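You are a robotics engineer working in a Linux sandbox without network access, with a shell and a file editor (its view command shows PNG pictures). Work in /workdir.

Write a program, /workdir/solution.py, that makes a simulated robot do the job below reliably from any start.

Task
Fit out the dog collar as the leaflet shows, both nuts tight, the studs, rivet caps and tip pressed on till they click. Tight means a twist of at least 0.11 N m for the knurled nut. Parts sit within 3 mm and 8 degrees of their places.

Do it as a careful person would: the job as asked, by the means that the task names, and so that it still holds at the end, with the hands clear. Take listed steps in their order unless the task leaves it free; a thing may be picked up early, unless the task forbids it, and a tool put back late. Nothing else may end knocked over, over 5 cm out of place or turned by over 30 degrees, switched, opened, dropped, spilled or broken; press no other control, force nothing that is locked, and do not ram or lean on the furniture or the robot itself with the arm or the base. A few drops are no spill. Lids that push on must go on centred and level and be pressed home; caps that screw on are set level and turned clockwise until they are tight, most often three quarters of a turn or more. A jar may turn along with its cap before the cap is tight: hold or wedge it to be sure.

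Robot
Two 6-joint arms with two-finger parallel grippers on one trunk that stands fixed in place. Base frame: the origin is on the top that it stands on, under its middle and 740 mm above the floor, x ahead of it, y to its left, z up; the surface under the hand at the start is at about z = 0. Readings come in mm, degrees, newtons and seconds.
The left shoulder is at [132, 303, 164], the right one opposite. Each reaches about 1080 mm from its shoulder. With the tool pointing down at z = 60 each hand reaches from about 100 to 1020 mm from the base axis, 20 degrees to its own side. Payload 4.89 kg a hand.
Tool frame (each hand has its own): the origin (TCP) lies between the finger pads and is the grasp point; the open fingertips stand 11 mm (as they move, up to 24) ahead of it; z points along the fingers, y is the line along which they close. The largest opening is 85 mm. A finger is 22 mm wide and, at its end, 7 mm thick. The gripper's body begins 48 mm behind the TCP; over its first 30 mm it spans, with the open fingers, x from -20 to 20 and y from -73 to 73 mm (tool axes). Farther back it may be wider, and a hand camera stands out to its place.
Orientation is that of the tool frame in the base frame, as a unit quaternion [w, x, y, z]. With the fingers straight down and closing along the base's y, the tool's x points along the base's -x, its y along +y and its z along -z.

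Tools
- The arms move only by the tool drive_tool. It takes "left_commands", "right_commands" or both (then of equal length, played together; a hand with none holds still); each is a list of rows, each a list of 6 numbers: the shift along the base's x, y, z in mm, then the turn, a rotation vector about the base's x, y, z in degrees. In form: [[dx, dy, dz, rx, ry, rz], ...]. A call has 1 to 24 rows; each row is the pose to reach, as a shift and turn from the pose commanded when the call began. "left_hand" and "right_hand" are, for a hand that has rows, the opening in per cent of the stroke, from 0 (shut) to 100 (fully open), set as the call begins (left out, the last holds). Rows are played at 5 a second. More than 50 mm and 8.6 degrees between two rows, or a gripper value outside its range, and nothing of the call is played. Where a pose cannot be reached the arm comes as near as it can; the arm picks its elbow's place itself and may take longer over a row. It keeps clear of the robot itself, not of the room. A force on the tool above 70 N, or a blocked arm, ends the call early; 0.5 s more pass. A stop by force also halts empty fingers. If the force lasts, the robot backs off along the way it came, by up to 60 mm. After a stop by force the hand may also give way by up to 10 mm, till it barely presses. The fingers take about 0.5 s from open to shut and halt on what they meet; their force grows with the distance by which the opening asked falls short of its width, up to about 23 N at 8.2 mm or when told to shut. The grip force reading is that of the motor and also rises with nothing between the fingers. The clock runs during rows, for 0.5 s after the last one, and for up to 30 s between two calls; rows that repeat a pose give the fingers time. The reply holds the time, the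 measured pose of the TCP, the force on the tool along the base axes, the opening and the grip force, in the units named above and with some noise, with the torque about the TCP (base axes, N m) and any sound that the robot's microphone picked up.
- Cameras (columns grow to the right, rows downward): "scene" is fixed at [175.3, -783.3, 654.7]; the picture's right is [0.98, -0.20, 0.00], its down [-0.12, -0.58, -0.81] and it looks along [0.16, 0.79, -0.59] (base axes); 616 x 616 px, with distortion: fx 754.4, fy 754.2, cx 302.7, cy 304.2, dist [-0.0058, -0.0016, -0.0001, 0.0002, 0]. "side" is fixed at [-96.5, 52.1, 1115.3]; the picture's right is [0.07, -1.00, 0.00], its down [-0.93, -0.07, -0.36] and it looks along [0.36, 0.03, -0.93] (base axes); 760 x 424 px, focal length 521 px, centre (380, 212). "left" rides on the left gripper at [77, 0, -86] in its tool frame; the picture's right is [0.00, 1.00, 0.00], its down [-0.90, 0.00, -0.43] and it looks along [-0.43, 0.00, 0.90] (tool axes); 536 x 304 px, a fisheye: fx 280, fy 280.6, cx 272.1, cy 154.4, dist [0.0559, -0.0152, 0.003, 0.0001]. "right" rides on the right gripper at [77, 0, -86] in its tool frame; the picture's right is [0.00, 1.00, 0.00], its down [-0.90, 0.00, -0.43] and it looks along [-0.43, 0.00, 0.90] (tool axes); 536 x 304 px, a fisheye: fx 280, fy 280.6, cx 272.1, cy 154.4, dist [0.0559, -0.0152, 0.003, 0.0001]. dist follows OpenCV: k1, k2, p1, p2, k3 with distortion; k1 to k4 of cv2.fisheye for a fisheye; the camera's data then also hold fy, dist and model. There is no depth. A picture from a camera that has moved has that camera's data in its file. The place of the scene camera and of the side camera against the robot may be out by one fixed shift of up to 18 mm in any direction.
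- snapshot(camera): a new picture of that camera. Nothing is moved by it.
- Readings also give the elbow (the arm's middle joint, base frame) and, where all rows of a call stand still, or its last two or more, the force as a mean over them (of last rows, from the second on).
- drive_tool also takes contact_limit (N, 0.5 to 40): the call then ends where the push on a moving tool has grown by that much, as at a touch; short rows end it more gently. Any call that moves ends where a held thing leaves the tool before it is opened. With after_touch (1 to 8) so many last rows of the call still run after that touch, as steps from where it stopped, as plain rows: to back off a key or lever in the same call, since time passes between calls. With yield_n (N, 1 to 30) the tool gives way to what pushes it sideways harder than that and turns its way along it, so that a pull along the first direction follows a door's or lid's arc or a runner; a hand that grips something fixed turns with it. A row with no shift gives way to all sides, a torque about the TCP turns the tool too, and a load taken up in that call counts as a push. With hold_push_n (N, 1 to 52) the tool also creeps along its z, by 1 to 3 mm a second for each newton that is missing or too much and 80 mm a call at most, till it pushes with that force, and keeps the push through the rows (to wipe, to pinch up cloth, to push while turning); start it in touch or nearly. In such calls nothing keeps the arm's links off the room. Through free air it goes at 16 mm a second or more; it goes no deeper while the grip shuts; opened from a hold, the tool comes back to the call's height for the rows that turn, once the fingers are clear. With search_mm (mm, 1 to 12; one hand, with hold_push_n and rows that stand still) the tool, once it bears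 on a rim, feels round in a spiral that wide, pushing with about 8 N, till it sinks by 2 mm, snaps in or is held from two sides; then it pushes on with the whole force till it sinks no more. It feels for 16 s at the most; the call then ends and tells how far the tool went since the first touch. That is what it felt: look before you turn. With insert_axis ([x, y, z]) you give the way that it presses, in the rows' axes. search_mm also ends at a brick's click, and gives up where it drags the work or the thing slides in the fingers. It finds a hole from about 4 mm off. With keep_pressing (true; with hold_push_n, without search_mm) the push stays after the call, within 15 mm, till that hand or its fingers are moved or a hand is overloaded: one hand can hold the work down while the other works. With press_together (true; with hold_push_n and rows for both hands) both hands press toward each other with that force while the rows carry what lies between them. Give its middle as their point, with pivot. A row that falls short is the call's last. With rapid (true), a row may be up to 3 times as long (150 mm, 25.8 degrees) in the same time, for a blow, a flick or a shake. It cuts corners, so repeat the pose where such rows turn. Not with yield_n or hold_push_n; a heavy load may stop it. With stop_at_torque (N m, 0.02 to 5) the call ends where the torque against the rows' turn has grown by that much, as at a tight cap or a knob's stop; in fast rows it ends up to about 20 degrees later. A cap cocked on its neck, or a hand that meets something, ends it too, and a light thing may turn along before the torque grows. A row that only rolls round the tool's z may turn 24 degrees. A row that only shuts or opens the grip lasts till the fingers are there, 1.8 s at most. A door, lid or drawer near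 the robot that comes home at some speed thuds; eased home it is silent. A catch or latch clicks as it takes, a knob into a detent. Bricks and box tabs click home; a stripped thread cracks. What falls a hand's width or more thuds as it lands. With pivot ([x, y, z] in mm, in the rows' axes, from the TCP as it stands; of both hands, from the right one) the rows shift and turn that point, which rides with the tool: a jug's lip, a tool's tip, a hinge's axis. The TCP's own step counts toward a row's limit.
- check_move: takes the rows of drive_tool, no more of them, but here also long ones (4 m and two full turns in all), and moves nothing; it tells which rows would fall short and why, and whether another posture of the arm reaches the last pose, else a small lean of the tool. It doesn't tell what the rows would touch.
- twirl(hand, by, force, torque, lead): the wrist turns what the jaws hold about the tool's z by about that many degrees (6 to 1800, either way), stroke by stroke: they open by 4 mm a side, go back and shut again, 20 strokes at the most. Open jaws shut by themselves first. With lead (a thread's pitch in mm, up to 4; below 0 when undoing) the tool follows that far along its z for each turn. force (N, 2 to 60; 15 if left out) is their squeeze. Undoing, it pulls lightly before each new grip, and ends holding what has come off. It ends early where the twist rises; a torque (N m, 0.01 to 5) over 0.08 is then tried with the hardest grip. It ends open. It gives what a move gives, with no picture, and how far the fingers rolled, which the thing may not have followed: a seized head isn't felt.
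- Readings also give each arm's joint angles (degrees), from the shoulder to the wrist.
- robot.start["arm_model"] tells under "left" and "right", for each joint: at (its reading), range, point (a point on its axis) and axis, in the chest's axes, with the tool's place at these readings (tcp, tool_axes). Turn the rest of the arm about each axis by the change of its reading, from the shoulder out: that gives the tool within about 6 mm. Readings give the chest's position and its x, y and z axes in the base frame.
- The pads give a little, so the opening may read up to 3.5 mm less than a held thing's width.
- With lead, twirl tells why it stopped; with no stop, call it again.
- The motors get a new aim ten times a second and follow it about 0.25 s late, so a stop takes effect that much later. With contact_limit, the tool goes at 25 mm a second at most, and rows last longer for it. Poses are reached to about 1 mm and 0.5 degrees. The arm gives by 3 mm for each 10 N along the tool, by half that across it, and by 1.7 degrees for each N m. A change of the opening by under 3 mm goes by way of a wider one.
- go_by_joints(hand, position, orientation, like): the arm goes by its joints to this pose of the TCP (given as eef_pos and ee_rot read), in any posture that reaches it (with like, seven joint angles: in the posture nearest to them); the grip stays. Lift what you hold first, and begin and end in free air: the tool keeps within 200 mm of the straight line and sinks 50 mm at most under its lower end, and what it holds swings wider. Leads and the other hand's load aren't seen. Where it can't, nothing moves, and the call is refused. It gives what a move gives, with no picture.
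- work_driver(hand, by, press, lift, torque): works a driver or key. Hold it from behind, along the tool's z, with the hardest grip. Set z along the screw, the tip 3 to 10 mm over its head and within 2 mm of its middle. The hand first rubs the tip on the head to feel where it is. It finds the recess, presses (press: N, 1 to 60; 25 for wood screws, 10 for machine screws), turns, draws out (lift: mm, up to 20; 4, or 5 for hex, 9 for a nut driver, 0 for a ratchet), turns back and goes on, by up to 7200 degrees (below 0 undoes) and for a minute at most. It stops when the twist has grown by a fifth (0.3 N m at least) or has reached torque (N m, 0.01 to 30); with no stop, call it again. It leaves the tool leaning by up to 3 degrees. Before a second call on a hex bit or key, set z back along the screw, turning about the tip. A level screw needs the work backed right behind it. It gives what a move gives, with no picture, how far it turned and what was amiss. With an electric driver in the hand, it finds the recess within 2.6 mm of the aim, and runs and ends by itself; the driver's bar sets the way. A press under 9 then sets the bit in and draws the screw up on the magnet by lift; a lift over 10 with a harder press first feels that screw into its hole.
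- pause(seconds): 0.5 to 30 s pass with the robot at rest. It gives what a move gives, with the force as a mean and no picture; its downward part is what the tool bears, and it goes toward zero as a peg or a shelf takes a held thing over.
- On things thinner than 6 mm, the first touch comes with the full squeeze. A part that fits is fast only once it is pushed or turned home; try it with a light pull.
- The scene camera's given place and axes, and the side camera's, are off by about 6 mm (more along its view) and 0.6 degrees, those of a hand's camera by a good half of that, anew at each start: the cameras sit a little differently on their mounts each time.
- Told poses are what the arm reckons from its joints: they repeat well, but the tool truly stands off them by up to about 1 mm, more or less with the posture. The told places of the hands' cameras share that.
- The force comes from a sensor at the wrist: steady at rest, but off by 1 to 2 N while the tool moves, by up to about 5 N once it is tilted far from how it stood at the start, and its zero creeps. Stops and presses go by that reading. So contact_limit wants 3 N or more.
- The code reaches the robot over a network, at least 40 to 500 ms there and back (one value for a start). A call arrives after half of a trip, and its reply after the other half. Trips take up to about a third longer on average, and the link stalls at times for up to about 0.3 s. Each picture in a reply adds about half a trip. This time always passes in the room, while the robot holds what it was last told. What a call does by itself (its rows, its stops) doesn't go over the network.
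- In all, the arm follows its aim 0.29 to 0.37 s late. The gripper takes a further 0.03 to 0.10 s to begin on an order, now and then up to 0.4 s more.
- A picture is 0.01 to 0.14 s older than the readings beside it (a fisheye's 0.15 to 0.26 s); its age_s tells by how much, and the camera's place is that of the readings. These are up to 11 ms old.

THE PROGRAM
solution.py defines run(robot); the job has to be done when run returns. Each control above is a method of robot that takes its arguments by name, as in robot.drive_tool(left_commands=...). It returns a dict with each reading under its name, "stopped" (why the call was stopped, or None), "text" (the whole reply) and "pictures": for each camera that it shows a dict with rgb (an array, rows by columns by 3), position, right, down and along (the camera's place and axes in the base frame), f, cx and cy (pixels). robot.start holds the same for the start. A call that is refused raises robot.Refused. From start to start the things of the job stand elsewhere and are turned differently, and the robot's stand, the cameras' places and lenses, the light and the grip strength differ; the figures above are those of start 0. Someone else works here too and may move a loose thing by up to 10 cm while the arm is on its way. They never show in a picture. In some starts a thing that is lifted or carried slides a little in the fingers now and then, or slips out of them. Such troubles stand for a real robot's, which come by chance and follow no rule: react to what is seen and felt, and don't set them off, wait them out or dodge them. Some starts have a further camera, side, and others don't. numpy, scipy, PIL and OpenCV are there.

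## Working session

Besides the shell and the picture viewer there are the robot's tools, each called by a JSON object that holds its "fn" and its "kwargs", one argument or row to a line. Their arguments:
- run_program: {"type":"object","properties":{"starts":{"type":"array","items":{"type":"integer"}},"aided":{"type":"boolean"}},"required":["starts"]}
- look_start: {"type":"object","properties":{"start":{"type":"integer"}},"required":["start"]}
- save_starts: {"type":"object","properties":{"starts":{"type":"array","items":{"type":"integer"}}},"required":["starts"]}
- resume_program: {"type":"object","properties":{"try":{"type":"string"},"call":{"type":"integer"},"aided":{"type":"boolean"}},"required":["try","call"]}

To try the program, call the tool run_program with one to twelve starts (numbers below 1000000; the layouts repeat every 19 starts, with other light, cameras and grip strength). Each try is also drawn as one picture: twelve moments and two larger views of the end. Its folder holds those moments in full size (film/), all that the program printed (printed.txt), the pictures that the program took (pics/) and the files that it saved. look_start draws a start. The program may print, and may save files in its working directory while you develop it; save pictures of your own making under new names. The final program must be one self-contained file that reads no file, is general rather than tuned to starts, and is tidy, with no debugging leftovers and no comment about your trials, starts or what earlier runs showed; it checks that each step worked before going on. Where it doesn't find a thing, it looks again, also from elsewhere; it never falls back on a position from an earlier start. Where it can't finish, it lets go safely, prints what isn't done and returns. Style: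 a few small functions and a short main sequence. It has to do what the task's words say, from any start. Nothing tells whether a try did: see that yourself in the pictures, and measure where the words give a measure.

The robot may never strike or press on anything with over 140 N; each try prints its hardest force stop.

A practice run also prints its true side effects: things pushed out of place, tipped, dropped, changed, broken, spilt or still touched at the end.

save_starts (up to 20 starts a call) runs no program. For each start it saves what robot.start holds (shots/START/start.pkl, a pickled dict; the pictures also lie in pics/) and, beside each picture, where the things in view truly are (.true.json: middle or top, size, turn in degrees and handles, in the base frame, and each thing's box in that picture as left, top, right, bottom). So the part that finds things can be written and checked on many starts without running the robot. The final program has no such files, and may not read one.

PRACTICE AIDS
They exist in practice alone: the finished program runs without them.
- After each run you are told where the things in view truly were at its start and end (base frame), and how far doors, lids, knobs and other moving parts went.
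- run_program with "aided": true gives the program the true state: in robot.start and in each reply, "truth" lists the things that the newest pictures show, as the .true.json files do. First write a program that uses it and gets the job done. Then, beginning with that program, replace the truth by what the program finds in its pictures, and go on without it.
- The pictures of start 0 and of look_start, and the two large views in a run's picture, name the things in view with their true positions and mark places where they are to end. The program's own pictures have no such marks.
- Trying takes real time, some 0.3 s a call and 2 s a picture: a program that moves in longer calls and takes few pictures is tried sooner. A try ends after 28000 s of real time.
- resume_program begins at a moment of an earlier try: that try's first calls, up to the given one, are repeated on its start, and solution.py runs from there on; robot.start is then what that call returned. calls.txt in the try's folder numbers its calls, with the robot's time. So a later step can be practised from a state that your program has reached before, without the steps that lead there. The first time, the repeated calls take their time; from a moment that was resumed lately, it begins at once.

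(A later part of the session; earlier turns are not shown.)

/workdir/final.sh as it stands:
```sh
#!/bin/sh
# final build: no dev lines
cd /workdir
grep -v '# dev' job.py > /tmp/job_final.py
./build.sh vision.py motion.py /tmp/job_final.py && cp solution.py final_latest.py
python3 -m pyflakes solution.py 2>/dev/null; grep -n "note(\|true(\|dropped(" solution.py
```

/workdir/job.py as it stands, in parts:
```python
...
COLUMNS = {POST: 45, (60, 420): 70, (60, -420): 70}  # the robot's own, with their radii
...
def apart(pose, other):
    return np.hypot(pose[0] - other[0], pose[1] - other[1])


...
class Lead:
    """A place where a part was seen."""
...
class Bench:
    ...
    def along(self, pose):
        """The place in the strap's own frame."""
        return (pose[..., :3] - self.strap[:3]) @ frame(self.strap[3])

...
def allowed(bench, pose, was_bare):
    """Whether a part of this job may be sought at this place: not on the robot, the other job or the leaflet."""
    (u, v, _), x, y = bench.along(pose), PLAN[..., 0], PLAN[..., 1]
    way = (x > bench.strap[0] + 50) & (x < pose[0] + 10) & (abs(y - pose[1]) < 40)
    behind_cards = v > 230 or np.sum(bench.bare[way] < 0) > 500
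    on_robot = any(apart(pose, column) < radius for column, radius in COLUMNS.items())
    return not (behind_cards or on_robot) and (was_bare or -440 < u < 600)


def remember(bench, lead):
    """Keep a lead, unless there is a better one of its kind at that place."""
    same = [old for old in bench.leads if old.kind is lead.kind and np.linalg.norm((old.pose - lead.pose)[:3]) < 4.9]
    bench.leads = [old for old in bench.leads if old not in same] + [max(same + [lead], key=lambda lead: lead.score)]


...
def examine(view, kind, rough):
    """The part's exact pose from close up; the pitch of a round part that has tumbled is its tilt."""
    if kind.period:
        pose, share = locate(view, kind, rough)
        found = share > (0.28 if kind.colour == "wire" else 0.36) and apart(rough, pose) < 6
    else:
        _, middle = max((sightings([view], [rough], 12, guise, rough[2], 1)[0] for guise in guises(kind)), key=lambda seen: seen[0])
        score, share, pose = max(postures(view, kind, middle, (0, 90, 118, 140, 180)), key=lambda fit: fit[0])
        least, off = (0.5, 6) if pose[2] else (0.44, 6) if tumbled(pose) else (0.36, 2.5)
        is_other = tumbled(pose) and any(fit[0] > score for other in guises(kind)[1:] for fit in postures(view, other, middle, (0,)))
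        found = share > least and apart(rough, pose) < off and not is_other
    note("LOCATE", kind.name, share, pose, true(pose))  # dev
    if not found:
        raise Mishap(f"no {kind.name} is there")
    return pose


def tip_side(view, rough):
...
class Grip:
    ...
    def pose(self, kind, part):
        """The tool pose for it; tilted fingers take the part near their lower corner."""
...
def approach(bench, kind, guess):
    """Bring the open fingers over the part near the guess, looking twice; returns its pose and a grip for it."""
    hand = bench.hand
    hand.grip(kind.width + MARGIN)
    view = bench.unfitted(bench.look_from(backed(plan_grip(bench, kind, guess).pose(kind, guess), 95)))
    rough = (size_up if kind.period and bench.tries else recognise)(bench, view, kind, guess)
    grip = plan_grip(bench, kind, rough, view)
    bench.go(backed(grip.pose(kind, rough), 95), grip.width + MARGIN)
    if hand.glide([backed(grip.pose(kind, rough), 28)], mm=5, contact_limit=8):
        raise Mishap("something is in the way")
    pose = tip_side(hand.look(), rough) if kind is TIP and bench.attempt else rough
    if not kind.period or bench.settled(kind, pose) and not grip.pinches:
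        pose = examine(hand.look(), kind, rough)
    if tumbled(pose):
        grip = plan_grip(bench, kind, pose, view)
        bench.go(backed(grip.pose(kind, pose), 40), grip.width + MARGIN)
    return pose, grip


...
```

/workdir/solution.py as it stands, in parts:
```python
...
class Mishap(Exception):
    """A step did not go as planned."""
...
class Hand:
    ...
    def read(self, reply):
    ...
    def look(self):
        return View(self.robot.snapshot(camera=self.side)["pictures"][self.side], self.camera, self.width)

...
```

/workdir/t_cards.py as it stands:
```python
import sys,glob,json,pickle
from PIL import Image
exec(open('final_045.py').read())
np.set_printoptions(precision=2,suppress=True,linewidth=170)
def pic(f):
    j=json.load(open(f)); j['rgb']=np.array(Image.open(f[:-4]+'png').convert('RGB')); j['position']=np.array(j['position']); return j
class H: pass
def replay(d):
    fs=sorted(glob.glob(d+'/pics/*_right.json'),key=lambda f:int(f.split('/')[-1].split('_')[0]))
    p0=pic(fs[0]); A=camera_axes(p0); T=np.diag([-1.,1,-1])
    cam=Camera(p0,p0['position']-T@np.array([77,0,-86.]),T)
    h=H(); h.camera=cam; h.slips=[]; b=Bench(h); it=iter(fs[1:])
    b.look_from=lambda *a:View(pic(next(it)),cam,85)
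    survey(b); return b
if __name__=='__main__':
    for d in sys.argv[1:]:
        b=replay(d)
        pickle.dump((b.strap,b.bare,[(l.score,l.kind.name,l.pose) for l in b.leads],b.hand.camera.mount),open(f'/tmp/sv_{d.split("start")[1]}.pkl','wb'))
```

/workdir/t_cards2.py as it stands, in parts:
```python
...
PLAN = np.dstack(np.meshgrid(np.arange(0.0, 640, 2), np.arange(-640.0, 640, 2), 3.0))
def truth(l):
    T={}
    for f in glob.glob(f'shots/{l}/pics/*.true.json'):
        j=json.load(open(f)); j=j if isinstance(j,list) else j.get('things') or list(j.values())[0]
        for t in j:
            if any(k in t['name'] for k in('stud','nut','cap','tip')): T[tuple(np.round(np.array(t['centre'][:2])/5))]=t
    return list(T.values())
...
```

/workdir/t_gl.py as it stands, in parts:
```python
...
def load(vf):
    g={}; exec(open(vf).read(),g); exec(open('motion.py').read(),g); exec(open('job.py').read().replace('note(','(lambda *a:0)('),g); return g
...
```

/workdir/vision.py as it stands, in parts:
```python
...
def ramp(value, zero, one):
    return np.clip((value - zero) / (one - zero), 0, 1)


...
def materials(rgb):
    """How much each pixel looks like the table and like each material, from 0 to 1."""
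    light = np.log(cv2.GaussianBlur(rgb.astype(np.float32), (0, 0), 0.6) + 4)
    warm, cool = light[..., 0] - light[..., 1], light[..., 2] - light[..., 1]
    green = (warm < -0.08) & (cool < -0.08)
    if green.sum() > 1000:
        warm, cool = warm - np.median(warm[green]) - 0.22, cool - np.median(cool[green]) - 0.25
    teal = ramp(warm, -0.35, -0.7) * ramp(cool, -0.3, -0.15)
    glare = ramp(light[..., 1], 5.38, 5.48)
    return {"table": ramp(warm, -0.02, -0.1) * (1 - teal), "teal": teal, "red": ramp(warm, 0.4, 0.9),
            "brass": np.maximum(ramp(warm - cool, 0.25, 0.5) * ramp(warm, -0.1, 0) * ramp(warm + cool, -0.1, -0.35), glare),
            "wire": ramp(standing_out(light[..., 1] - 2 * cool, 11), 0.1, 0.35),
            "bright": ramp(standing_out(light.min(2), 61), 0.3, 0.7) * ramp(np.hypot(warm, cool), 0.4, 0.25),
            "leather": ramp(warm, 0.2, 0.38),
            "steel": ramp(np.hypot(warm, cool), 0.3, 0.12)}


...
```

```bash
cd /workdir && cp vision.py vision_v12.py && cp job.py job_v12.py && python3 - <<'E'
def rep(f,a,b):
    s=open(f).read(); assert s.count(a)==1,(f,a); open(f,'w').write(s.replace(a,b))
rep('vision.py','''    glare = ramp(light[..., 1], 5.38, 5.48)
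    return {"table": ramp(warm, -0.02, -0.1) * (1 - teal), "teal"''','''    glare, white = ramp(light[..., 1], 5.38, 5.48), ramp(light.min(2), 5.35, 5.45)
    return {"table": ramp(warm, -0.02, -0.1) * (1 - teal) * (1 - white), "teal"''')
rep('job.py','''    (u, v, _), x, y = bench.along(pose), PLAN[..., 0], PLAN[..., 1]
    way = (x > bench.strap[0] + 50) & (x < pose[0] + 10) & (abs(y - pose[1]) < 40)
    behind_cards = v > 230 or np.sum(bench.bare[way] < 0) > 500
    on_robot = any(apart(pose, column) < radius for column, radius in COLUMNS.items())
    return not (behind_cards or on_robot) and (was_bare or -440 < u < 600)
''','''    (u, v, _), x, y = bench.along(pose), PLAN[..., 0], PLAN[..., 1]
    behind = x > bench.strap[0] + 50
    cards = cv2.morphologyEx(np.uint8(behind & (bench.bare <= 0)), cv2.MORPH_OPEN, np.ones((21, 21)))
    on_cards = cards[apart(PLAN.T, pose).T < 4].any()
    behind_cards = v > 230 or np.sum(bench.bare[behind & (x < pose[0] + 10) & (abs(y - pose[1]) < 40)] < 0) > 500
    on_robot = any(apart(pose, column) < radius for column, radius in COLUMNS.items())
    return not (on_cards or behind_cards or on_robot) and (was_bare or -440 < u < 600)
''')
rep('job.py','''    """The part's exact pose from close up; the pitch of a round part that has tumbled is its tilt."""''','''    """The part's exact pose from close up, or None; the pitch of a round part that has tumbled is its tilt."""''')
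rep('job.py','''  # dev
    if not found:
        raise Mishap(f"no {kind.name} is there")
    return pose
''','''  # dev
    return pose if found else None
''')
rep('job.py','''        pose = examine(hand.look(), kind, rough)
    if tumbled''','''        pose = examine(hand.look(), kind, rough)
    if pose is None:
        remember(bench, Lead(kind.least + 0.05, kind, guess))  # it showed from higher up, so it is worth another look later
        raise Mishap(f"no {kind.name} is there")
    if tumbled''')
E
./final.sh && sed -i "s/final_045.py/solution.py/" t_cards.py && mkdir -p /tmp/old && cp /tmp/sv_*.pkl /tmp/old/ && (python3 t_cards.py runs/045_start* runs/039_start* runs/043_start27[1-6] &  python3 t_cards.py runs/046_start* runs/032_start* runs/043_start27[7-9] runs/043_start28*; wait) 2>&1 | tail -3; python3 t_cards2.py; python3 - <<'E'
import pickle,glob,numpy as np
for f in sorted(glob.glob('/tmp/sv_*.pkl')):
    s,b,L,m=pickle.load(open(f,'rb')); s0,b0,L0,m0=pickle.load(open(f.replace('/tmp','/tmp/old'),'rb'))
    key=lambda L:{(k,int(p[0]),int(p[1])):round(float(s),2) for s,k,p in L}
    a,c=key(L0),key(L)
    ch=[(k,a.get(k),c.get(k)) for k in {*a,*c} if (k[1]<s[0]+50 and abs(a.get(k,0)-c.get(k,0))>0.02) or k not in a]
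    lost=((b0>0)&(b<=0))[:,:int(s[0]/2)].sum()
    if ch or lost>50: print(f[8:11],ch,lost)
E
```

```text
1319 /workdir/solution.py
[(0.4, [154.0, 87.0]), (0.34, [221.0, -206.0]), (0.23, [513.0, -193.0]), (0.21, [562.0, -116.0])]
201 [(30, 255, 'cone ', [405, 181]), (30, 274, 'cone ', [405, 181]), (32, 293, 'cone ', [405, 181]), (34, 247, 'stone', [461, 14]), (34, 264, 'knurl', [506, 239]), (34, 283, 'knurl', [506, 239]), (34, 302, 'knurl', [506, 239]), (35, 304, 'stone', [461, 14]), (36, 266, 'stone', [461, 14]), (36, 267, 'stone', [397, -81]), (36, 282, 'cone ', [521, 80]), (36, 301, 'cone ', [521, 80]), (37, 285, 'stone', [461, 14]), (38, 256, 'stone', [527, 45])]
42 [(0, 248, 'strap', 0.3, [448, -126]), (0, 248, 'strap', 0.36, [448, -147]), (0, 255, 'cone ', 0.21, [373, -491]), (0, 255, 'cone ', 0.21, [413, -82]), (0, 255, 'cone ', 0.21, [438, 65]), (0, 255, 'cone ', 0.22, [434, 445]), (0, 256, 'cone ', 0.21, [564, 356]), (0, 260, 'cone ', 0.24, [470, 41]), (0, 265, 'cone ', 0.2, [460, 64]), (0, 265, 'cone ', 0.21, [426, -389]), (0, 265, 'cone ', 0.21, [427, 19]), (0, 270, 'cone ', 0.2, [597, -213]), (0, 271, 'cone ', 0.21, [454, 17]), (0, 276, 'cone ', 0.2, [568, -105]), (0, 279, 'cone ', 0.21, [438, -36]), (0, 279, 'cone ', 0.21, [469, 40]), (0, 281, 'cone ', 0.21, [574, 158]), (0, 284, 'cone ', 0.2, [498, 412]), (0, 284, 'cone ', 0.21, [459, 63]), (0, 284, 'cone ', 0.22, [429, 21]), (0, 288, 'cone ', 0.21, [465, -91]), (0, 288, 'cone ', 0.21, [552, 372]), (0, 290, 'cone ', 0.21, [441, 366]), (0, 291, 'cone ', 0.21, [578, -311]), (0, 293, 'cone ', 0.21, [435, 446]), (0, 293, 'cone ', 0.21, [438, 66]), (0, 294, 'cone ', 0.22, [562, 358]), (0, 295, 'cone ', 0.22, [530, -140]), (0, 296, 'cone ', 0.23, [579, -32]), (0, 298, 'cone ', 0.21, [470, 42]), (0, 300, 'cone ',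 0.2, [591, -192]), (0, 302, 'cone ', 0.21, [562, -116]), (0, 302, 'cone ', 0.23, [513, -193]), (2, 270, 'cone ', 0.22, [542, 131]), (2, 303, 'cone ', 0.21, [458, 64]), (8, 286, 'strap', 0.32, [449, -148]), (24, 286, 'cone ', 0.31, [439, -71]), (48, 287, 'cone ', 0.23, [514, -21]), (62, 286, 'strap', 0.3, [524, -494]), (76, 286, 'strap', 0.34, [457, -474]), (91, 287, 'cone ', 0.22, [511, 230]), (134, 286, 'cone ', 0.25, [528, -416])]
Traceback (most recent call last):
  File "<stdin>", line 3, in <module>
FileNotFoundError: [Errno 2] No such file or directory: '/tmp/old/sv_247.pkl'
```

```bash
cd /workdir; sed -i "s/final_045.py/solution.py/" t_cards.py; mkdir -p /tmp/old; cp /tmp/sv_*.pkl /tmp/old/; (python3 t_cards.py runs/045_start* runs/039_start* runs/043_start27[1-6] &  python3 t_cards.py runs/046_start* runs/032_start* runs/043_start27[7-9] runs/043_start28*; wait) 2>&1 | tail -3; python3 t_cards2.py; python3 - <<'E'
import pickle,glob,numpy as np
for f in sorted(glob.glob('/tmp/sv_*.pkl')):
    s,b,L,m=pickle.load(open(f,'rb')); s0,b0,L0,m0=pickle.load(open(f.replace('/tmp','/tmp/old'),'rb'))
    key=lambda L:{(k,int(p[0]),int(p[1])):round(float(s),2) for s,k,p in L}
    a,c=key(L0),key(L)
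    ch=[(k,a.get(k),c.get(k)) for k in {*a,*c} if (k[1]<s[0]+50 and abs(a.get(k,0)-c.get(k,0))>0.02) or k not in a]
    lost=((b0>0)&(b<=0))[:,:int(s[0]/2)].sum()
    if ch or lost>50: print(f[8:11],ch,lost)
E
```

```text
Still running in the background as job /tmp/bash_jobs.1000/998a598597ef (pid 19197).
```

```bash
cat /tmp/bash_jobs.1000/998a598597ef/stdout /tmp/bash_jobs.1000/998a598597ef/stderr
```

```text
[(0.4, [154.0, 87.0]), (0.34, [221.0, -206.0])]
201 [(30, 255, 'cone ', [405, 181]), (30, 274, 'cone ', [405, 181]), (32, 293, 'cone ', [405, 181]), (34, 247, 'stone', [461, 14]), (34, 264, 'knurl', [506, 239]), (34, 283, 'knurl', [506, 239]), (34, 302, 'knurl', [506, 239]), (35, 304, 'stone', [461, 14]), (36, 266, 'stone', [461, 14]), (36, 267, 'stone', [397, -81]), (36, 282, 'cone ', [521, 80]), (36, 301, 'cone ', [521, 80]), (37, 285, 'stone', [461, 14]), (38, 256, 'stone', [527, 45])]
2 [(48, 287, 'cone ', 0.23, [514, -21]), (91, 287, 'cone ', 0.22, [511, 230])]
248 [] 82
268 [(('rivet cap', 303, 299), None, 0.31), (('strap tip', 249, 342), 0.33, None), (('rivet cap', 348, 270), 0.31, None), (('knurled nut', 325, 95), None, 0.29), (('knurled nut', 275, 332), 0.34, None), (('rivet cap', 307, 312), 0.32, None), (('rivet cap', 323, 92), 0.31, None)] 22
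269 [(('cone stud', 248, 120), 0.27, None)] 60
286 [] 71
297 [(('strap tip', 321, 104), 0.28, None)] 0
305 [(('cone stud', 287, 84), 0.21, None)] 0
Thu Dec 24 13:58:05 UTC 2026
```

```bash
cd /workdir; python3 - <<'E'
import pickle,glob,numpy as np
exec(open('t_cards2.py').read().split('real=[]')[0])
lost=0;tot=0
for f in sorted(glob.glob('/tmp/sv_*.pkl')):
    L=pickle.load(open(f,'rb'))[2]; L0=pickle.load(open(f.replace('/tmp','/tmp/old'),'rb'))[2]
    for t in truth(int(f[8:11])%19):
        has=lambda L:any(np.hypot(*(p[:2]-t['centre'][:2]))<8 for s,k,p in L)
        tot+=1
        if has(L0) and not has(L): lost+=1; print(f,t['name'],t['centre'])
print(tot,lost)
E
diff final_045.py solution.py
```

```text
660 0
295,296c295,296
<     glare = ramp(light[..., 1], 5.38, 5.48)
<     return {"table": ramp(warm, -0.02, -0.1) * (1 - teal), "teal": teal, "red": ramp(warm, 0.4, 0.9),
---
>     glare, white = ramp(light[..., 1], 5.38, 5.48), ramp(light.min(2), 5.35, 5.45)
>     return {"table": ramp(warm, -0.02, -0.1) * (1 - teal) * (1 - white), "teal": teal, "red": ramp(warm, 0.4, 0.9),
746,747c746,749
<     way = (x > bench.strap[0] + 50) & (x < pose[0] + 10) & (abs(y - pose[1]) < 40)
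<     behind_cards = v > 230 or np.sum(bench.bare[way] < 0) > 500
---
>     behind = x > bench.strap[0] + 50
>     cards = cv2.morphologyEx(np.uint8(behind & (bench.bare <= 0)), cv2.MORPH_OPEN, np.ones((21, 21)))
>     on_cards = cards[apart(PLAN.T, pose).T < 4].any()
>     behind_cards = v > 230 or np.sum(bench.bare[behind & (x < pose[0] + 10) & (abs(y - pose[1]) < 40)] < 0) > 500
749c751
<     return not (behind_cards or on_robot) and (was_bare or -440 < u < 600)
---
>     return not (on_cards or behind_cards or on_robot) and (was_bare or -440 < u < 600)
871c873
<     """The part's exact pose from close up; the pitch of a round part that has tumbled is its tilt."""
---
>     """The part's exact pose from close up, or None; the pitch of a round part that has tumbled is its tilt."""
881,883c883
<     if not found:
<         raise Mishap(f"no {kind.name} is there")
<     return pose
---
>     return pose if found else None
1024a1025,1027
>     if pose is None:
>         remember(bench, Lead(kind.least + 0.05, kind, guess))  # it showed from higher up, so it is worth another look later
>         raise Mishap(f"no {kind.name} is there")
```

{"fn": "run_program", "kwargs": {
  "starts": [302,307,308,309,310,311,312,313,314,315,316,317]
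}}

```text
start 302: the program ran to its end; ended at 854 s after 455 calls; force stops 0; side effects: none; picture: runs/047_start302/film.png
truly, at the start (base frame, mm): buckle middle [275.0, 202.0, 16.0], turned -90.0 degrees; lead ring middle [275.0, 138.0, 16.0], turned -90.0 degrees; cover tab middle [303.0, 60.0, 16.0], turned -90.0 degrees; name plate middle [247.0, 60.0, 15.0], turned -90.0 degrees; knurled nut middle [506.0, 239.0, 5.0], turned 171.0 degrees; rivet cap middle [463.0, 46.0, 5.0], turned 88.0 degrees; knurled nut middle [472.0, 184.0, 5.0], turned -136.0 degrees; rivet cap middle [273.0, -173.0, 5.0], turned -168.0 degrees; stone stud middle [481.0, 112.0, 7.0], turned 105.0 degrees; cone stud middle [152.0, 86.0, 9.0], turned -153.0 degrees; stone stud middle [297.0, -263.0, 7.0], turned -57.0 degrees; stone stud middle [134.0, -57.0, 7.0], turned -48.0 degrees; cone stud middle [221.0, -206.0, 9.0], turned -42.0 degrees; stone stud middle [307.0, -37.0, 7.0], turned -134.0 degrees; strap tip middle [296.0, -88.0, 5.0], turned -16.0 degrees; leaflet middle [604.0, -397.0, 133.0], turned -90.0 degrees
truly, at the end (base frame, mm): buckle middle [396.0, 190.0, 20.0], turned -90.0 degrees; lead ring middle [396.0, 79.0, 20.0], turned -90.0 degrees; cover tab middle [395.0, 133.0, 25.0], turned -90.0 degrees; name plate middle [395.0, -79.0, 19.0], turned -90.0 degrees; knurled nut middle [395.0, 111.0, 33.0], turned -82.0 degrees; rivet cap middle [395.0, -48.0, 25.0], turned 178.0 degrees; knurled nut middle [395.0, 155.0, 33.0], turned -27.0 degrees; rivet cap middle [395.0, -112.0, 25.0], turned -78.0 degrees; stone stud middle [395.0, -205.0, 24.0], turned 168.0 degrees; cone stud middle [395.0, 13.0, 26.0], turned -66.0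 degrees; stone stud middle [395.0, -19.0, 24.0], turned 33.0 degrees; stone stud middle [395.0, -141.0, 24.0], turned 27.0 degrees; cone stud middle [395.0, -173.0, 26.0], turned 48.0 degrees; stone stud middle [395.0, 45.0, 24.0], turned -45.0 degrees; strap tip middle [395.0, -303.0, 18.0], turned -90.0 degrees; collar strap middle [395.0, -52.0, 22.0], turned -90.0 degrees

start 307: the program ran to its end; ended at 839 s after 605 calls; force stops 0; side effects: none; picture: runs/047_start307/film.png
truly, at the start (base frame, mm): buckle middle [275.0, 302.0, 16.0], turned -90.0 degrees; lead ring middle [275.0, 238.0, 16.0], turned -90.0 degrees; cover tab middle [303.0, 160.0, 16.0], turned -90.0 degrees; name plate middle [247.0, 160.0, 15.0], turned -90.0 degrees; knurled nut middle [472.0, 63.0, 5.0], turned -121.0 degrees; rivet cap middle [112.0, -34.0, 5.0], turned -141.0 degrees; knurled nut middle [310.0, 52.0, 5.0], turned -92.0 degrees; rivet cap middle [169.0, 354.0, 5.0], turned -133.0 degrees; stone stud middle [273.0, -139.0, 7.0], turned 95.0 degrees; cone stud middle [340.0, -336.0, 9.0], turned 19.0 degrees; stone stud middle [487.0, -2.0, 7.0], turned -14.0 degrees; stone stud middle [449.0, -25.0, 7.0], turned -78.0 degrees; cone stud middle [184.0, 64.0, 9.0], turned -71.0 degrees; stone stud middle [219.0, 74.0, 7.0], turned -28.0 degrees; strap tip middle [174.0, -238.0, 5.0], turned 64.0 degrees; pattern card middle [600.0, 194.0, 76.0], turned -94.0 degrees
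truly, at the end (base frame, mm): buckle middle [395.0, 289.0, 20.0], turned -90.0 degrees; lead ring middle [394.0, 179.0, 20.0], turned -90.0 degrees; cover tab middle [395.0, 234.0, 25.0], turned -90.0 degrees; name plate middle [394.0, 20.0, 19.0], turned -90.0 degrees; knurled nut middle [395.0, 255.0, 33.0], turned -9.0 degrees; rivet cap middle [395.0, 52.0, 25.0], turned -97.0 degrees; knurled nut middle [395.0, 211.0, 33.0], turned 20.0 degrees; rivet cap middle [395.0, -12.0, 25.0], turned -163.0 degrees; stone stud middle [395.0, 145.0, 24.0], turned -174.0 degrees; cone stud middle [395.0, -73.0, 26.0], turned 109.0 degrees; stone stud middle [395.0, 81.0, 24.0], turned 75.0 degrees; stone stud middle [395.0, -41.0, 24.0], turned 13.0 degrees; cone stud middle [395.0, 113.0, 26.0], turned 19.0 degrees; stone stud middle [395.0, -105.0, 24.0], turned 63.0 degrees; strap tip middle [395.0, -203.0, 19.0], turned -90.0 degrees; collar strap middle [395.0, 48.0, 22.0], turned -90.0 degrees

start 308: the program ran to its end; ended at 841 s after 600 calls; force stops 0; side effects: none; picture: runs/047_start308/film.png
truly, at the start (base frame, mm): buckle middle [260.0, 152.0, 16.0], turned -89.0 degrees; lead ring middle [261.0, 88.0, 16.0], turned -89.0 degrees; cover tab middle [291.0, 11.0, 16.0], turned -89.0 degrees; name plate middle [235.0, 10.0, 15.0], turned -89.0 degrees; knurled nut middle [440.0, 215.0, 5.0], turned -37.0 degrees; rivet cap middle [464.0, 14.0, 5.0], turned 30.0 degrees; knurled nut middle [482.0, 176.0, 5.0], turned -59.0 degrees; rivet cap middle [231.0, -286.0, 5.0], turned 69.0 degrees; stone stud middle [486.0, -177.0, 7.0], turned -104.0 degrees; cone stud middle [137.0, -148.0, 9.0], turned 71.0 degrees; stone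 stud middle [195.0, -432.0, 7.0], turned -45.0 degrees; stone stud middle [232.0, -216.0, 7.0], turned 66.0 degrees; cone stud middle [140.0, -202.0, 9.0], turned 3.0 degrees; stone stud middle [226.0, -173.0, 7.0], turned -115.0 degrees; strap tip middle [279.0, -134.0, 5.0], turned 96.0 degrees; pattern card middle [629.0, -30.0, 76.0], turned -81.0 degrees
truly, at the end (base frame, mm): buckle middle [396.0, 89.0, 20.0], turned -90.0 degrees; lead ring middle [396.0, -22.0, 20.0], turned -90.0 degrees; cover tab middle [395.0, 34.0, 25.0], turned -89.0 degrees; name plate middle [395.0, -180.0, 19.0], turned -90.0 degrees; knurled nut middle [395.0, 55.0, 33.0], turned 68.0 degrees; rivet cap middle [395.0, -148.0, 25.0], turned 120.0 degrees; knurled nut middle [395.0, 11.0, 33.0], turned 45.0 degrees; rivet cap middle [395.0, -212.0, 25.0], turned 160.0 degrees; stone stud middle [395.0, -55.0, 24.0], turned -14.0 degrees; cone stud middle [395.0, -87.0, 26.0], turned 161.0 degrees; stone stud middle [395.0, -119.0, 24.0], turned 60.0 degrees; stone stud middle [395.0, -241.0, 24.0], turned 157.0 degrees; cone stud middle [395.0, -273.0, 26.0], turned 94.0 degrees; stone stud middle [395.0, -305.0, 24.0], turned -25.0 degrees; strap tip middle [395.0, -403.0, 19.0], turned -90.0 degrees; parts rest middle [262.0, 70.0, 7.0], turned -89.0 degrees

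start 309: the program ran to its end; ended at 1088 s after 614 calls; force stops 0; side effects: none; picture: runs/047_start309/film.png
truly, at the start (base frame, mm): buckle middle [187.0, 289.0, 16.0], turned -90.0 degrees; lead ring middle [187.0, 225.0, 16.0], turned -90.0 degrees; cover tab middle [215.0, 147.0, 16.0], turned -90.0 degrees; name plate middle [159.0, 147.0, 15.0], turned -90.0 degrees; knurled nut middle [105.0, 259.0, 5.0], turned -9.0 degrees; rivet cap middle [214.0, -50.0, 5.0], turned -87.0 degrees; knurled nut middle [164.0, -65.0, 5.0], turned -146.0 degrees; stone stud middle [99.0, 221.0, 7.0], turned 52.0 degrees; cone stud middle [35.0, 99.0, 9.0], turned 36.0 degrees; stone stud middle [385.0, 131.0, 7.0], turned -50.0 degrees; stone stud middle [108.0, 34.0, 7.0], turned 95.0 degrees; cone stud middle [361.0, 26.0, 9.0], turned -122.0 degrees; stone stud middle [59.0, 279.0, 7.0], turned -106.0 degrees; strap tip middle [76.0, -66.0, 5.0], turned -143.0 degrees; pattern card middle [494.0, 620.0, 76.0], turned -90.0 degrees; letter n type middle [340.0, 510.0, 13.0], turned -94.0 degrees
truly, at the end (base frame, mm): buckle middle [295.0, 289.0, 20.0], turned -90.0 degrees; lead ring middle [295.0, 179.0, 20.0], turned -90.0 degrees; cover tab middle [294.0, 233.0, 25.0], turned -90.0 degrees; name plate middle [295.0, 20.0, 19.0], turned -90.0 degrees; knurled nut middle [295.0, 211.0, 33.0], turned 102.0 degrees; rivet cap middle [295.0, -12.0, 25.0], turned 3.0 degrees; knurled nut middle [295.0, 255.0, 33.0], turned -34.0 degrees; rivet cap middle [295.0, 52.0, 25.0], turned -5.0 degrees; stone stud middle [295.0, 145.0, 24.0], turned 142.0 degrees; cone stud middle [295.0, -73.0, 26.0], turned 125.0 degrees; stone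 stud middle [295.0, 81.0, 24.0], turned 39.0 degrees; stone stud middle [295.0, -41.0, 24.0], turned -130.0 degrees; cone stud middle [295.0, 113.0, 26.0], turned -32.0 degrees; stone stud middle [295.0, -105.0, 24.0], turned -76.0 degrees; strap tip middle [295.0, -203.0, 18.0], turned -90.0 degrees; collar strap middle [295.0, 48.0, 22.0], turned -90.0 degrees

start 310: the program ran to its end; ended at 1025 s after 799 calls; force stops 0; side effects: none; picture: runs/047_start310/film.png
truly, at the start (base frame, mm): buckle middle [257.0, 20.0, 16.0], turned -89.0 degrees; lead ring middle [258.0, -45.0, 16.0], turned -89.0 degrees; cover tab middle [287.0, -122.0, 16.0], turned -89.0 degrees; name plate middle [231.0, -123.0, 15.0], turned -89.0 degrees; knurled nut middle [460.0, 109.0, 5.0], turned -166.0 degrees; rivet cap middle [183.0, -415.0, 5.0], turned -176.0 degrees; knurled nut middle [370.0, 152.0, 5.0], turned 8.0 degrees; rivet cap middle [342.0, -71.0, 5.0], turned 4.0 degrees; stone stud middle [232.0, -275.0, 7.0], turned 63.0 degrees; cone stud middle [282.0, -330.0, 9.0], turned 172.0 degrees; stone stud middle [295.0, -602.0, 7.0], turned -37.0 degrees; stone stud middle [217.0, -344.0, 7.0], turned -23.0 degrees; cone stud middle [274.0, -214.0, 9.0], turned -66.0 degrees; stone stud middle [264.0, -456.0, 7.0], turned 148.0 degrees; strap tip middle [171.0, -514.0, 5.0], turned -41.0 degrees; pattern card middle [646.0, -139.0, 76.0], turned -93.0 degrees
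truly, at the end (base frame, mm): buckle middle [394.0, -11.0, 20.0], turned -90.0 degrees; lead ring middle [395.0, -121.0, 20.0], turned -89.0 degrees; cover tab middle [395.0, -66.0, 25.0], turned -90.0 degrees; name plate middle [395.0, -279.0, 19.0], turned -90.0 degrees; knurled nut middle [395.0, -45.0, 33.0], turned -51.0 degrees; rivet cap middle [395.0, -248.0, 25.0], turned -86.0 degrees; knurled nut middle [395.0, -89.0, 33.0], turned 124.0 degrees; rivet cap middle [395.0, -312.0, 25.0], turned 95.0 degrees; stone stud middle [395.0, -155.0, 24.0], turned 154.0 degrees; cone stud middle [395.0, -373.0, 26.0], turned -99.0 degrees; stone stud middle [395.0, -219.0, 24.0], turned 53.0 degrees; stone stud middle [395.0, -341.0, 24.0], turned 68.0 degrees; cone stud middle [395.0, -187.0, 26.0], turned 24.0 degrees; stone stud middle [395.0, -405.0, 24.0], turned -122.0 degrees; strap tip middle [396.0, -503.0, 18.0], turned -90.0 degrees; parts rest middle [258.0, -62.0, 7.0], turned -89.0 degrees

start 311: the program ran to its end; ended at 837 s after 650 calls; force stops 0; side effects: none; picture: runs/047_start311/film.png
truly, at the start (base frame, mm): buckle middle [265.0, 79.0, 16.0], turned -110.0 degrees; lead ring middle [243.0, 18.0, 16.0], turned -110.0 degrees; cover tab middle [242.0, -64.0, 16.0], turned -110.0 degrees; name plate middle [190.0, -45.0, 15.0], turned -110.0 degrees; knurled nut middle [506.0, -18.0, 5.0], turned -65.0 degrees; rivet cap middle [484.0, 102.0, 5.0], turned -63.0 degrees; knurled nut middle [369.0, 181.0, 5.0], turned 67.0 degrees; rivet cap middle [191.0, -207.0, 5.0], turned 48.0 degrees; stone stud middle [481.0, -113.0, 7.0], turned 89.0 degrees; cone stud middle [531.0, -195.0, 9.0], turned 32.0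 degrees; stone stud middle [296.0, -169.0, 7.0], turned 83.0 degrees; stone stud middle [188.0, -453.0, 7.0], turned -155.0 degrees; cone stud middle [451.0, -170.0, 9.0], turned -73.0 degrees; stone stud middle [495.0, -177.0, 7.0], turned 58.0 degrees; strap tip middle [270.0, -223.0, 5.0], turned -156.0 degrees; leaflet middle [596.0, -461.0, 133.0], turned -89.0 degrees
truly, at the end (base frame, mm): buckle middle [394.0, 89.0, 20.0], turned -90.0 degrees; lead ring middle [394.0, -21.0, 20.0], turned -90.0 degrees; cover tab middle [394.0, 33.0, 25.0], turned -89.0 degrees; name plate middle [395.0, -179.0, 19.0], turned -90.0 degrees; knurled nut middle [395.0, 11.0, 33.0], turned 42.0 degrees; rivet cap middle [395.0, -148.0, 25.0], turned -21.0 degrees; knurled nut middle [395.0, 55.0, 33.0], turned -174.0 degrees; rivet cap middle [395.0, -212.0, 25.0], turned 138.0 degrees; stone stud middle [395.0, -305.0, 24.0], turned 179.0 degrees; cone stud middle [395.0, -273.0, 26.0], turned 121.0 degrees; stone stud middle [395.0, -119.0, 24.0], turned 172.0 degrees; stone stud middle [395.0, -241.0, 24.0], turned -65.0 degrees; cone stud middle [395.0, -87.0, 26.0], turned 16.0 degrees; stone stud middle [395.0, -55.0, 24.0], turned 148.0 degrees; strap tip middle [394.0, -403.0, 20.0], turned -90.0 degrees; parts rest middle [237.0, 2.0, 7.0], turned -110.0 degrees

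start 312: the program ran to its end; ended at 886 s after 467 calls; force stops 0; side effects: none; picture: runs/047_start312/film.png
truly, at the start (base frame, mm): buckle middle [183.0, 302.0, 16.0], turned -90.0 degrees; lead ring middle [183.0, 238.0, 16.0], turned -90.0 degrees; cover tab middle [210.0, 160.0, 16.0], turned -90.0 degrees; name plate middle [154.0, 161.0, 15.0], turned -90.0 degrees; knurled nut middle [221.0, 367.0, 5.0], turned -38.0 degrees; rivet cap middle [365.0, 103.0, 5.0], turned 110.0 degrees; knurled nut middle [393.0, 292.0, 5.0], turned -156.0 degrees; rivet cap middle [49.0, 220.0, 5.0], turned -55.0 degrees; stone stud middle [397.0, -10.0, 7.0], turned 165.0 degrees; cone stud middle [405.0, 181.0, 9.0], turned -179.0 degrees; stone stud middle [124.0, 61.0, 7.0], turned 85.0 degrees; stone stud middle [80.0, 104.0, 7.0], turned 78.0 degrees; cone stud middle [116.0, -90.0, 9.0], turned 59.0 degrees; stone stud middle [172.0, -159.0, 7.0], turned -164.0 degrees; strap tip middle [416.0, 11.0, 5.0], turned 36.0 degrees; letter n type middle [340.0, 510.0, 13.0], turned -94.0 degrees
truly, at the end (base frame, mm): buckle middle [294.0, 289.0, 20.0], turned -90.0 degrees; lead ring middle [295.0, 178.0, 20.0], turned -89.0 degrees; cover tab middle [295.0, 232.0, 25.0], turned -90.0 degrees; name plate middle [294.0, 20.0, 19.0], turned -90.0 degrees; knurled nut middle [295.0, 210.0, 33.0], turned 51.0 degrees; rivet cap middle [295.0, -13.0, 25.0], turned -160.0 degrees; knurled nut middle [295.0, 254.0, 33.0], turned -52.0 degrees; rivet cap middle [295.0, 51.0, 25.0], turned 35.0 degrees; stone stud middle [295.0, -106.0, 24.0], turned -135.0 degrees; cone stud middle [295.0, 112.0, 26.0], turned -90.0 degrees; stone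 stud middle [295.0, 80.0, 24.0], turned -169.0 degrees; stone stud middle [295.0, -42.0, 24.0], turned 168.0 degrees; cone stud middle [295.0, -74.0, 26.0], turned 151.0 degrees; stone stud middle [295.0, 144.0, 24.0], turned -74.0 degrees; strap tip middle [295.0, -205.0, 19.0], turned -90.0 degrees; collar strap middle [295.0, 47.0, 22.0], turned -90.0 degrees

start 313: the program ran to its end; ended at 934 s after 486 calls; force stops 0; side effects: none; picture: runs/047_start313/film.png
truly, at the start (base frame, mm): buckle middle [270.0, 286.0, 16.0], turned -89.0 degrees; lead ring middle [271.0, 222.0, 16.0], turned -89.0 degrees; cover tab middle [300.0, 145.0, 16.0], turned -89.0 degrees; name plate middle [244.0, 144.0, 15.0], turned -89.0 degrees; knurled nut middle [155.0, 218.0, 5.0], turned 90.0 degrees; rivet cap middle [343.0, 45.0, 5.0], turned 30.0 degrees; knurled nut middle [473.0, 276.0, 5.0], turned 19.0 degrees; rivet cap middle [349.0, 186.0, 5.0], turned 154.0 degrees; stone stud middle [228.0, 2.0, 7.0], turned -122.0 degrees; cone stud middle [414.0, -324.0, 9.0], turned 119.0 degrees; stone stud middle [197.0, -274.0, 7.0], turned 15.0 degrees; stone stud middle [523.0, 132.0, 7.0], turned -69.0 degrees; cone stud middle [174.0, -70.0, 9.0], turned -113.0 degrees; stone stud middle [527.0, 45.0, 7.0], turned 26.0 degrees; strap tip middle [144.0, -226.0, 5.0], turned 162.0 degrees; leaflet middle [585.0, -303.0, 133.0], turned -98.0 degrees
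truly, at the end (base frame, mm): buckle middle [395.0, 289.0, 20.0], turned 90.0 degrees; lead ring middle [395.0, 179.0, 20.0], turned -90.0 degrees; cover tab middle [395.0, 233.0, 25.0], turned -90.0 degrees; name plate middle [395.0, 21.0, 19.0], turned -90.0 degrees; knurled nut middle [395.0, 211.0, 33.0], turned -158.0 degrees; rivet cap middle [395.0, 52.0, 25.0], turned 119.0 degrees; knurled nut middle [395.0, 255.0, 33.0], turned 132.0 degrees; rivet cap middle [395.0, -12.0, 25.0], turned -114.0 degrees; stone stud middle [395.0, 145.0, 24.0], turned -31.0 degrees; cone stud middle [395.0, -73.0, 26.0], turned -151.0 degrees; stone stud middle [395.0, 81.0, 24.0], turned 89.0 degrees; stone stud middle [395.0, -41.0, 24.0], turned 21.0 degrees; cone stud middle [395.0, 113.0, 26.0], turned -23.0 degrees; stone stud middle [395.0, -105.0, 24.0], turned 115.0 degrees; strap tip middle [395.0, -203.0, 18.0], turned -90.0 degrees; collar strap middle [395.0, 48.0, 22.0], turned -90.0 degrees

start 314: the program ran to its end; ended at 1243 s after 559 calls; force stops 0; side effects: none; picture: runs/047_start314/film.png
truly, at the start (base frame, mm): buckle middle [244.0, 197.0, 16.0], turned -77.0 degrees; lead ring middle [258.0, 135.0, 16.0], turned -77.0 degrees; cover tab middle [303.0, 65.0, 16.0], turned -77.0 degrees; name plate middle [248.0, 53.0, 15.0], turned -77.0 degrees; knurled nut middle [446.0, 282.0, 5.0], turned -27.0 degrees; rivet cap middle [509.0, -55.0, 5.0], turned 30.0 degrees; knurled nut middle [471.0, -62.0, 5.0], turned 64.0 degrees; rivet cap middle [301.0, -197.0, 5.0], turned -62.0 degrees; stone stud middle [333.0, -93.0, 7.0], turned -73.0 degrees; cone stud middle [302.0, -151.0, 9.0], turned -7.0 degrees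; stone stud middle [126.0, -162.0, 7.0], turned -140.0 degrees; stone stud middle [142.0, 97.0, 7.0], turned -41.0 degrees; cone stud middle [257.0, -254.0, 9.0], turned 59.0 degrees; stone stud middle [161.0, -96.0, 7.0], turned 159.0 degrees; strap tip middle [274.0, -51.0, 5.0], turned 138.0 degrees; pattern card middle [634.0, 64.0, 76.0], turned -93.0 degrees
truly, at the end (base frame, mm): buckle middle [395.0, 188.0, 20.0], turned -90.0 degrees; lead ring middle [395.0, 78.0, 20.0], turned -89.0 degrees; cover tab middle [395.0, 132.0, 25.0], turned -90.0 degrees; name plate middle [394.0, -81.0, 19.0], turned -90.0 degrees; knurled nut middle [395.0, 110.0, 33.0], turned 81.0 degrees; rivet cap middle [395.0, -49.0, 25.0], turned 119.0 degrees; knurled nut middle [395.0, 154.0, 33.0], turned 175.0 degrees; rivet cap middle [395.0, -113.0, 25.0], turned -3.0 degrees; stone stud middle [395.0, 44.0, 24.0], turned 16.0 degrees; cone stud middle [395.0, 12.0, 26.0], turned 78.0 degrees; stone stud middle [395.0, -142.0, 24.0], turned -49.0 degrees; stone stud middle [395.0, -20.0, 24.0], turned 49.0 degrees; cone stud middle [395.0, -174.0, 26.0], turned 149.0 degrees; stone stud middle [395.0, -206.0, 24.0], turned -110.0 degrees; strap tip middle [395.0, -304.0, 19.0], turned -90.0 degrees; collar strap middle [395.0, -53.0, 22.0], turned -90.0 degrees

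start 315: the program ran to its end; ended at 1052 s after 758 calls; force stops 1, the hardest at 70 N; side effects: none; picture: runs/047_start315/film.png
truly, at the start (base frame, mm): buckle middle [244.0, 258.0, 16.0], turned -87.0 degrees; lead ring middle [247.0, 194.0, 16.0], turned -87.0 degrees; cover tab middle [279.0, 118.0, 16.0], turned -87.0 degrees; name plate middle [223.0, 115.0, 15.0], turned -87.0 degrees; knurled nut middle [501.0, 173.0, 5.0], turned -89.0 degrees; rivet cap middle [467.0, -131.0, 5.0], turned -153.0 degrees; knurled nut middle [336.0, 77.0, 5.0], turned -116.0 degrees; rivet cap middle [297.0, -23.0, 5.0], turned -107.0 degrees; stone stud middle [242.0, -83.0, 7.0], turned 30.0 degrees; cone stud middle [276.0, -151.0, 9.0], turned -103.0 degrees; stone stud middle [100.0, -167.0, 7.0], turned -11.0 degrees; stone stud middle [207.0, -233.0, 7.0], turned -143.0 degrees; cone stud middle [278.0, -89.0, 9.0], turned -140.0 degrees; stone stud middle [190.0, -336.0, 7.0], turned -62.0 degrees; strap tip middle [256.0, -197.0, 5.0], turned 87.0 degrees; leaflet middle [602.0, -307.0, 133.0], turned -91.0 degrees
truly, at the end (base frame, mm): buckle middle [396.0, 239.0, 20.0], turned -90.0 degrees; lead ring middle [396.0, 129.0, 20.0], turned -90.0 degrees; cover tab middle [395.0, 184.0, 25.0], turned -89.0 degrees; name plate middle [396.0, -31.0, 19.0], turned -90.0 degrees; knurled nut middle [395.0, 161.0, 33.0], turned 19.0 degrees; rivet cap middle [395.0, 2.0, 25.0], turned -62.0 degrees; knurled nut middle [395.0, 205.0, 33.0], turned 2.0 degrees; rivet cap middle [395.0, -62.0, 25.0], turned -18.0 degrees; stone stud middle [395.0, -155.0, 24.0], turned 120.0 degrees; cone stud middle [395.0, 63.0, 26.0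], turned -14.0 degrees; stone stud middle [395.0, -91.0, 24.0], turned 49.0 degrees; stone stud middle [395.0, 31.0, 24.0], turned -53.0 degrees; cone stud middle [395.0, -123.0, 26.0], turned -50.0 degrees; stone stud middle [395.0, 95.0, 24.0], turned -30.0 degrees; strap tip middle [395.0, -254.0, 19.0], turned -91.0 degrees; collar strap middle [395.0, -2.0, 22.0], turned -90.0 degrees

start 316: the program ran to its end; ended at 1279 s after 914 calls; force stops 0; side effects: none; picture: runs/047_start316/film.png
truly, at the start (base frame, mm): buckle middle [171.0, 179.0, 16.0], turned -67.0 degrees; lead ring middle [196.0, 120.0, 16.0], turned -67.0 degrees; cover tab middle [252.0, 60.0, 16.0], turned -67.0 degrees; name plate middle [200.0, 38.0, 15.0], turned -67.0 degrees; knurled nut middle [251.0, 296.0, 5.0], turned 92.0 degrees; rivet cap middle [478.0, -44.0, 5.0], turned 105.0 degrees; knurled nut middle [492.0, 181.0, 5.0], turned 79.0 degrees; rivet cap middle [286.0, -74.0, 5.0], turned -39.0 degrees; stone stud middle [324.0, 2.0, 7.0], turned 169.0 degrees; cone stud middle [162.0, -198.0, 9.0], turned 8.0 degrees; stone stud middle [271.0, -116.0, 7.0], turned -154.0 degrees; stone stud middle [467.0, -264.0, 7.0], turned 131.0 degrees; cone stud middle [363.0, -323.0, 9.0], turned 176.0 degrees; stone stud middle [478.0, 16.0, 7.0], turned -6.0 degrees; strap tip middle [174.0, -74.0, 5.0], turned -175.0 degrees; pattern card middle [623.0, 166.0, 76.0], turned -87.0 degrees
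truly, at the end (base frame, mm): buckle middle [396.0, 239.0, 20.0], turned -90.0 degrees; lead ring middle [395.0, 129.0, 20.0], turned -90.0 degrees; cover tab middle [395.0, 183.0, 25.0], turned -90.0 degrees; name plate middle [395.0, -30.0, 19.0], turned -90.0 degrees; knurled nut middle [395.0, 205.0, 33.0], turned -149.0 degrees; rivet cap middle [395.0, -62.0, 25.0], turned -36.0 degrees; knurled nut middle [395.0, 161.0, 33.0], turned -165.0 degrees; rivet cap middle [395.0, 2.0, 25.0], turned 50.0 degrees; stone stud middle [395.0, -155.0, 24.0], turned -105.0 degrees; cone stud middle [395.0, -123.0, 26.0], turned 1.0 degrees; stone stud middle [395.0, 31.0, 24.0], turned -64.0 degrees; stone stud middle [395.0, -91.0, 24.0], turned -139.0 degrees; cone stud middle [395.0, 63.0, 26.0], turned -95.0 degrees; stone stud middle [395.0, 95.0, 24.0], turned 78.0 degrees; strap tip middle [394.0, -253.0, 20.0], turned -90.0 degrees; collar strap middle [395.0, -2.0, 22.0], turned -90.0 degrees

start 317: the program ran to its end; ended at 791 s after 462 calls; force stops 0; side effects: none; picture: runs/047_start317/film.png
truly, at the start (base frame, mm): buckle middle [161.0, 285.0, 16.0], turned -95.0 degrees; lead ring middle [155.0, 221.0, 16.0], turned -95.0 degrees; cover tab middle [176.0, 141.0, 16.0], turned -95.0 degrees; name plate middle [120.0, 147.0, 15.0], turned -95.0 degrees; knurled nut middle [353.0, 84.0, 5.0], turned 143.0 degrees; rivet cap middle [392.0, 293.0, 5.0], turned -87.0 degrees; knurled nut middle [382.0, 202.0, 5.0], turned -7.0 degrees; rivet cap middle [227.0, 408.0, 5.0], turned -75.0 degrees; stone stud middle [83.0, -19.0, 7.0], turned 144.0 degrees; cone stud middle [403.0, 36.0, 9.0], turned 9.0 degrees; stone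 stud middle [183.0, -84.0, 7.0], turned -31.0 degrees; stone stud middle [403.0, 112.0, 7.0], turned -126.0 degrees; cone stud middle [59.0, 147.0, 9.0], turned -114.0 degrees; stone stud middle [166.0, 29.0, 7.0], turned 41.0 degrees; strap tip middle [190.0, -24.0, 5.0], turned -20.0 degrees; collar strap middle [295.0, 48.0, 22.0], turned -90.0 degrees
truly, at the end (base frame, mm): buckle middle [294.0, 289.0, 20.0], turned -90.0 degrees; lead ring middle [296.0, 179.0, 20.0], turned -89.0 degrees; cover tab middle [295.0, 233.0, 25.0], turned -90.0 degrees; name plate middle [295.0, 21.0, 19.0], turned -90.0 degrees; knurled nut middle [295.0, 211.0, 33.0], turned -111.0 degrees; rivet cap middle [295.0, 52.0, 25.0], turned 3.0 degrees; knurled nut middle [295.0, 255.0, 33.0], turned 101.0 degrees; rivet cap middle [295.0, -12.0, 25.0], turned 45.0 degrees; stone stud middle [295.0, 145.0, 24.0], turned 99.0 degrees; cone stud middle [295.0, 113.0, 26.0], turned 100.0 degrees; stone stud middle [295.0, -41.0, 24.0], turned 59.0 degrees; stone stud middle [295.0, 81.0, 24.0], turned -36.0 degrees; cone stud middle [295.0, -73.0, 26.0], turned -24.0 degrees; stone stud middle [295.0, -105.0, 24.0], turned 131.0 degrees; strap tip middle [294.0, -203.0, 19.0], turned -91.0 degrees; collar strap middle [295.0, 48.0, 22.0], turned -90.0 degrees
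```

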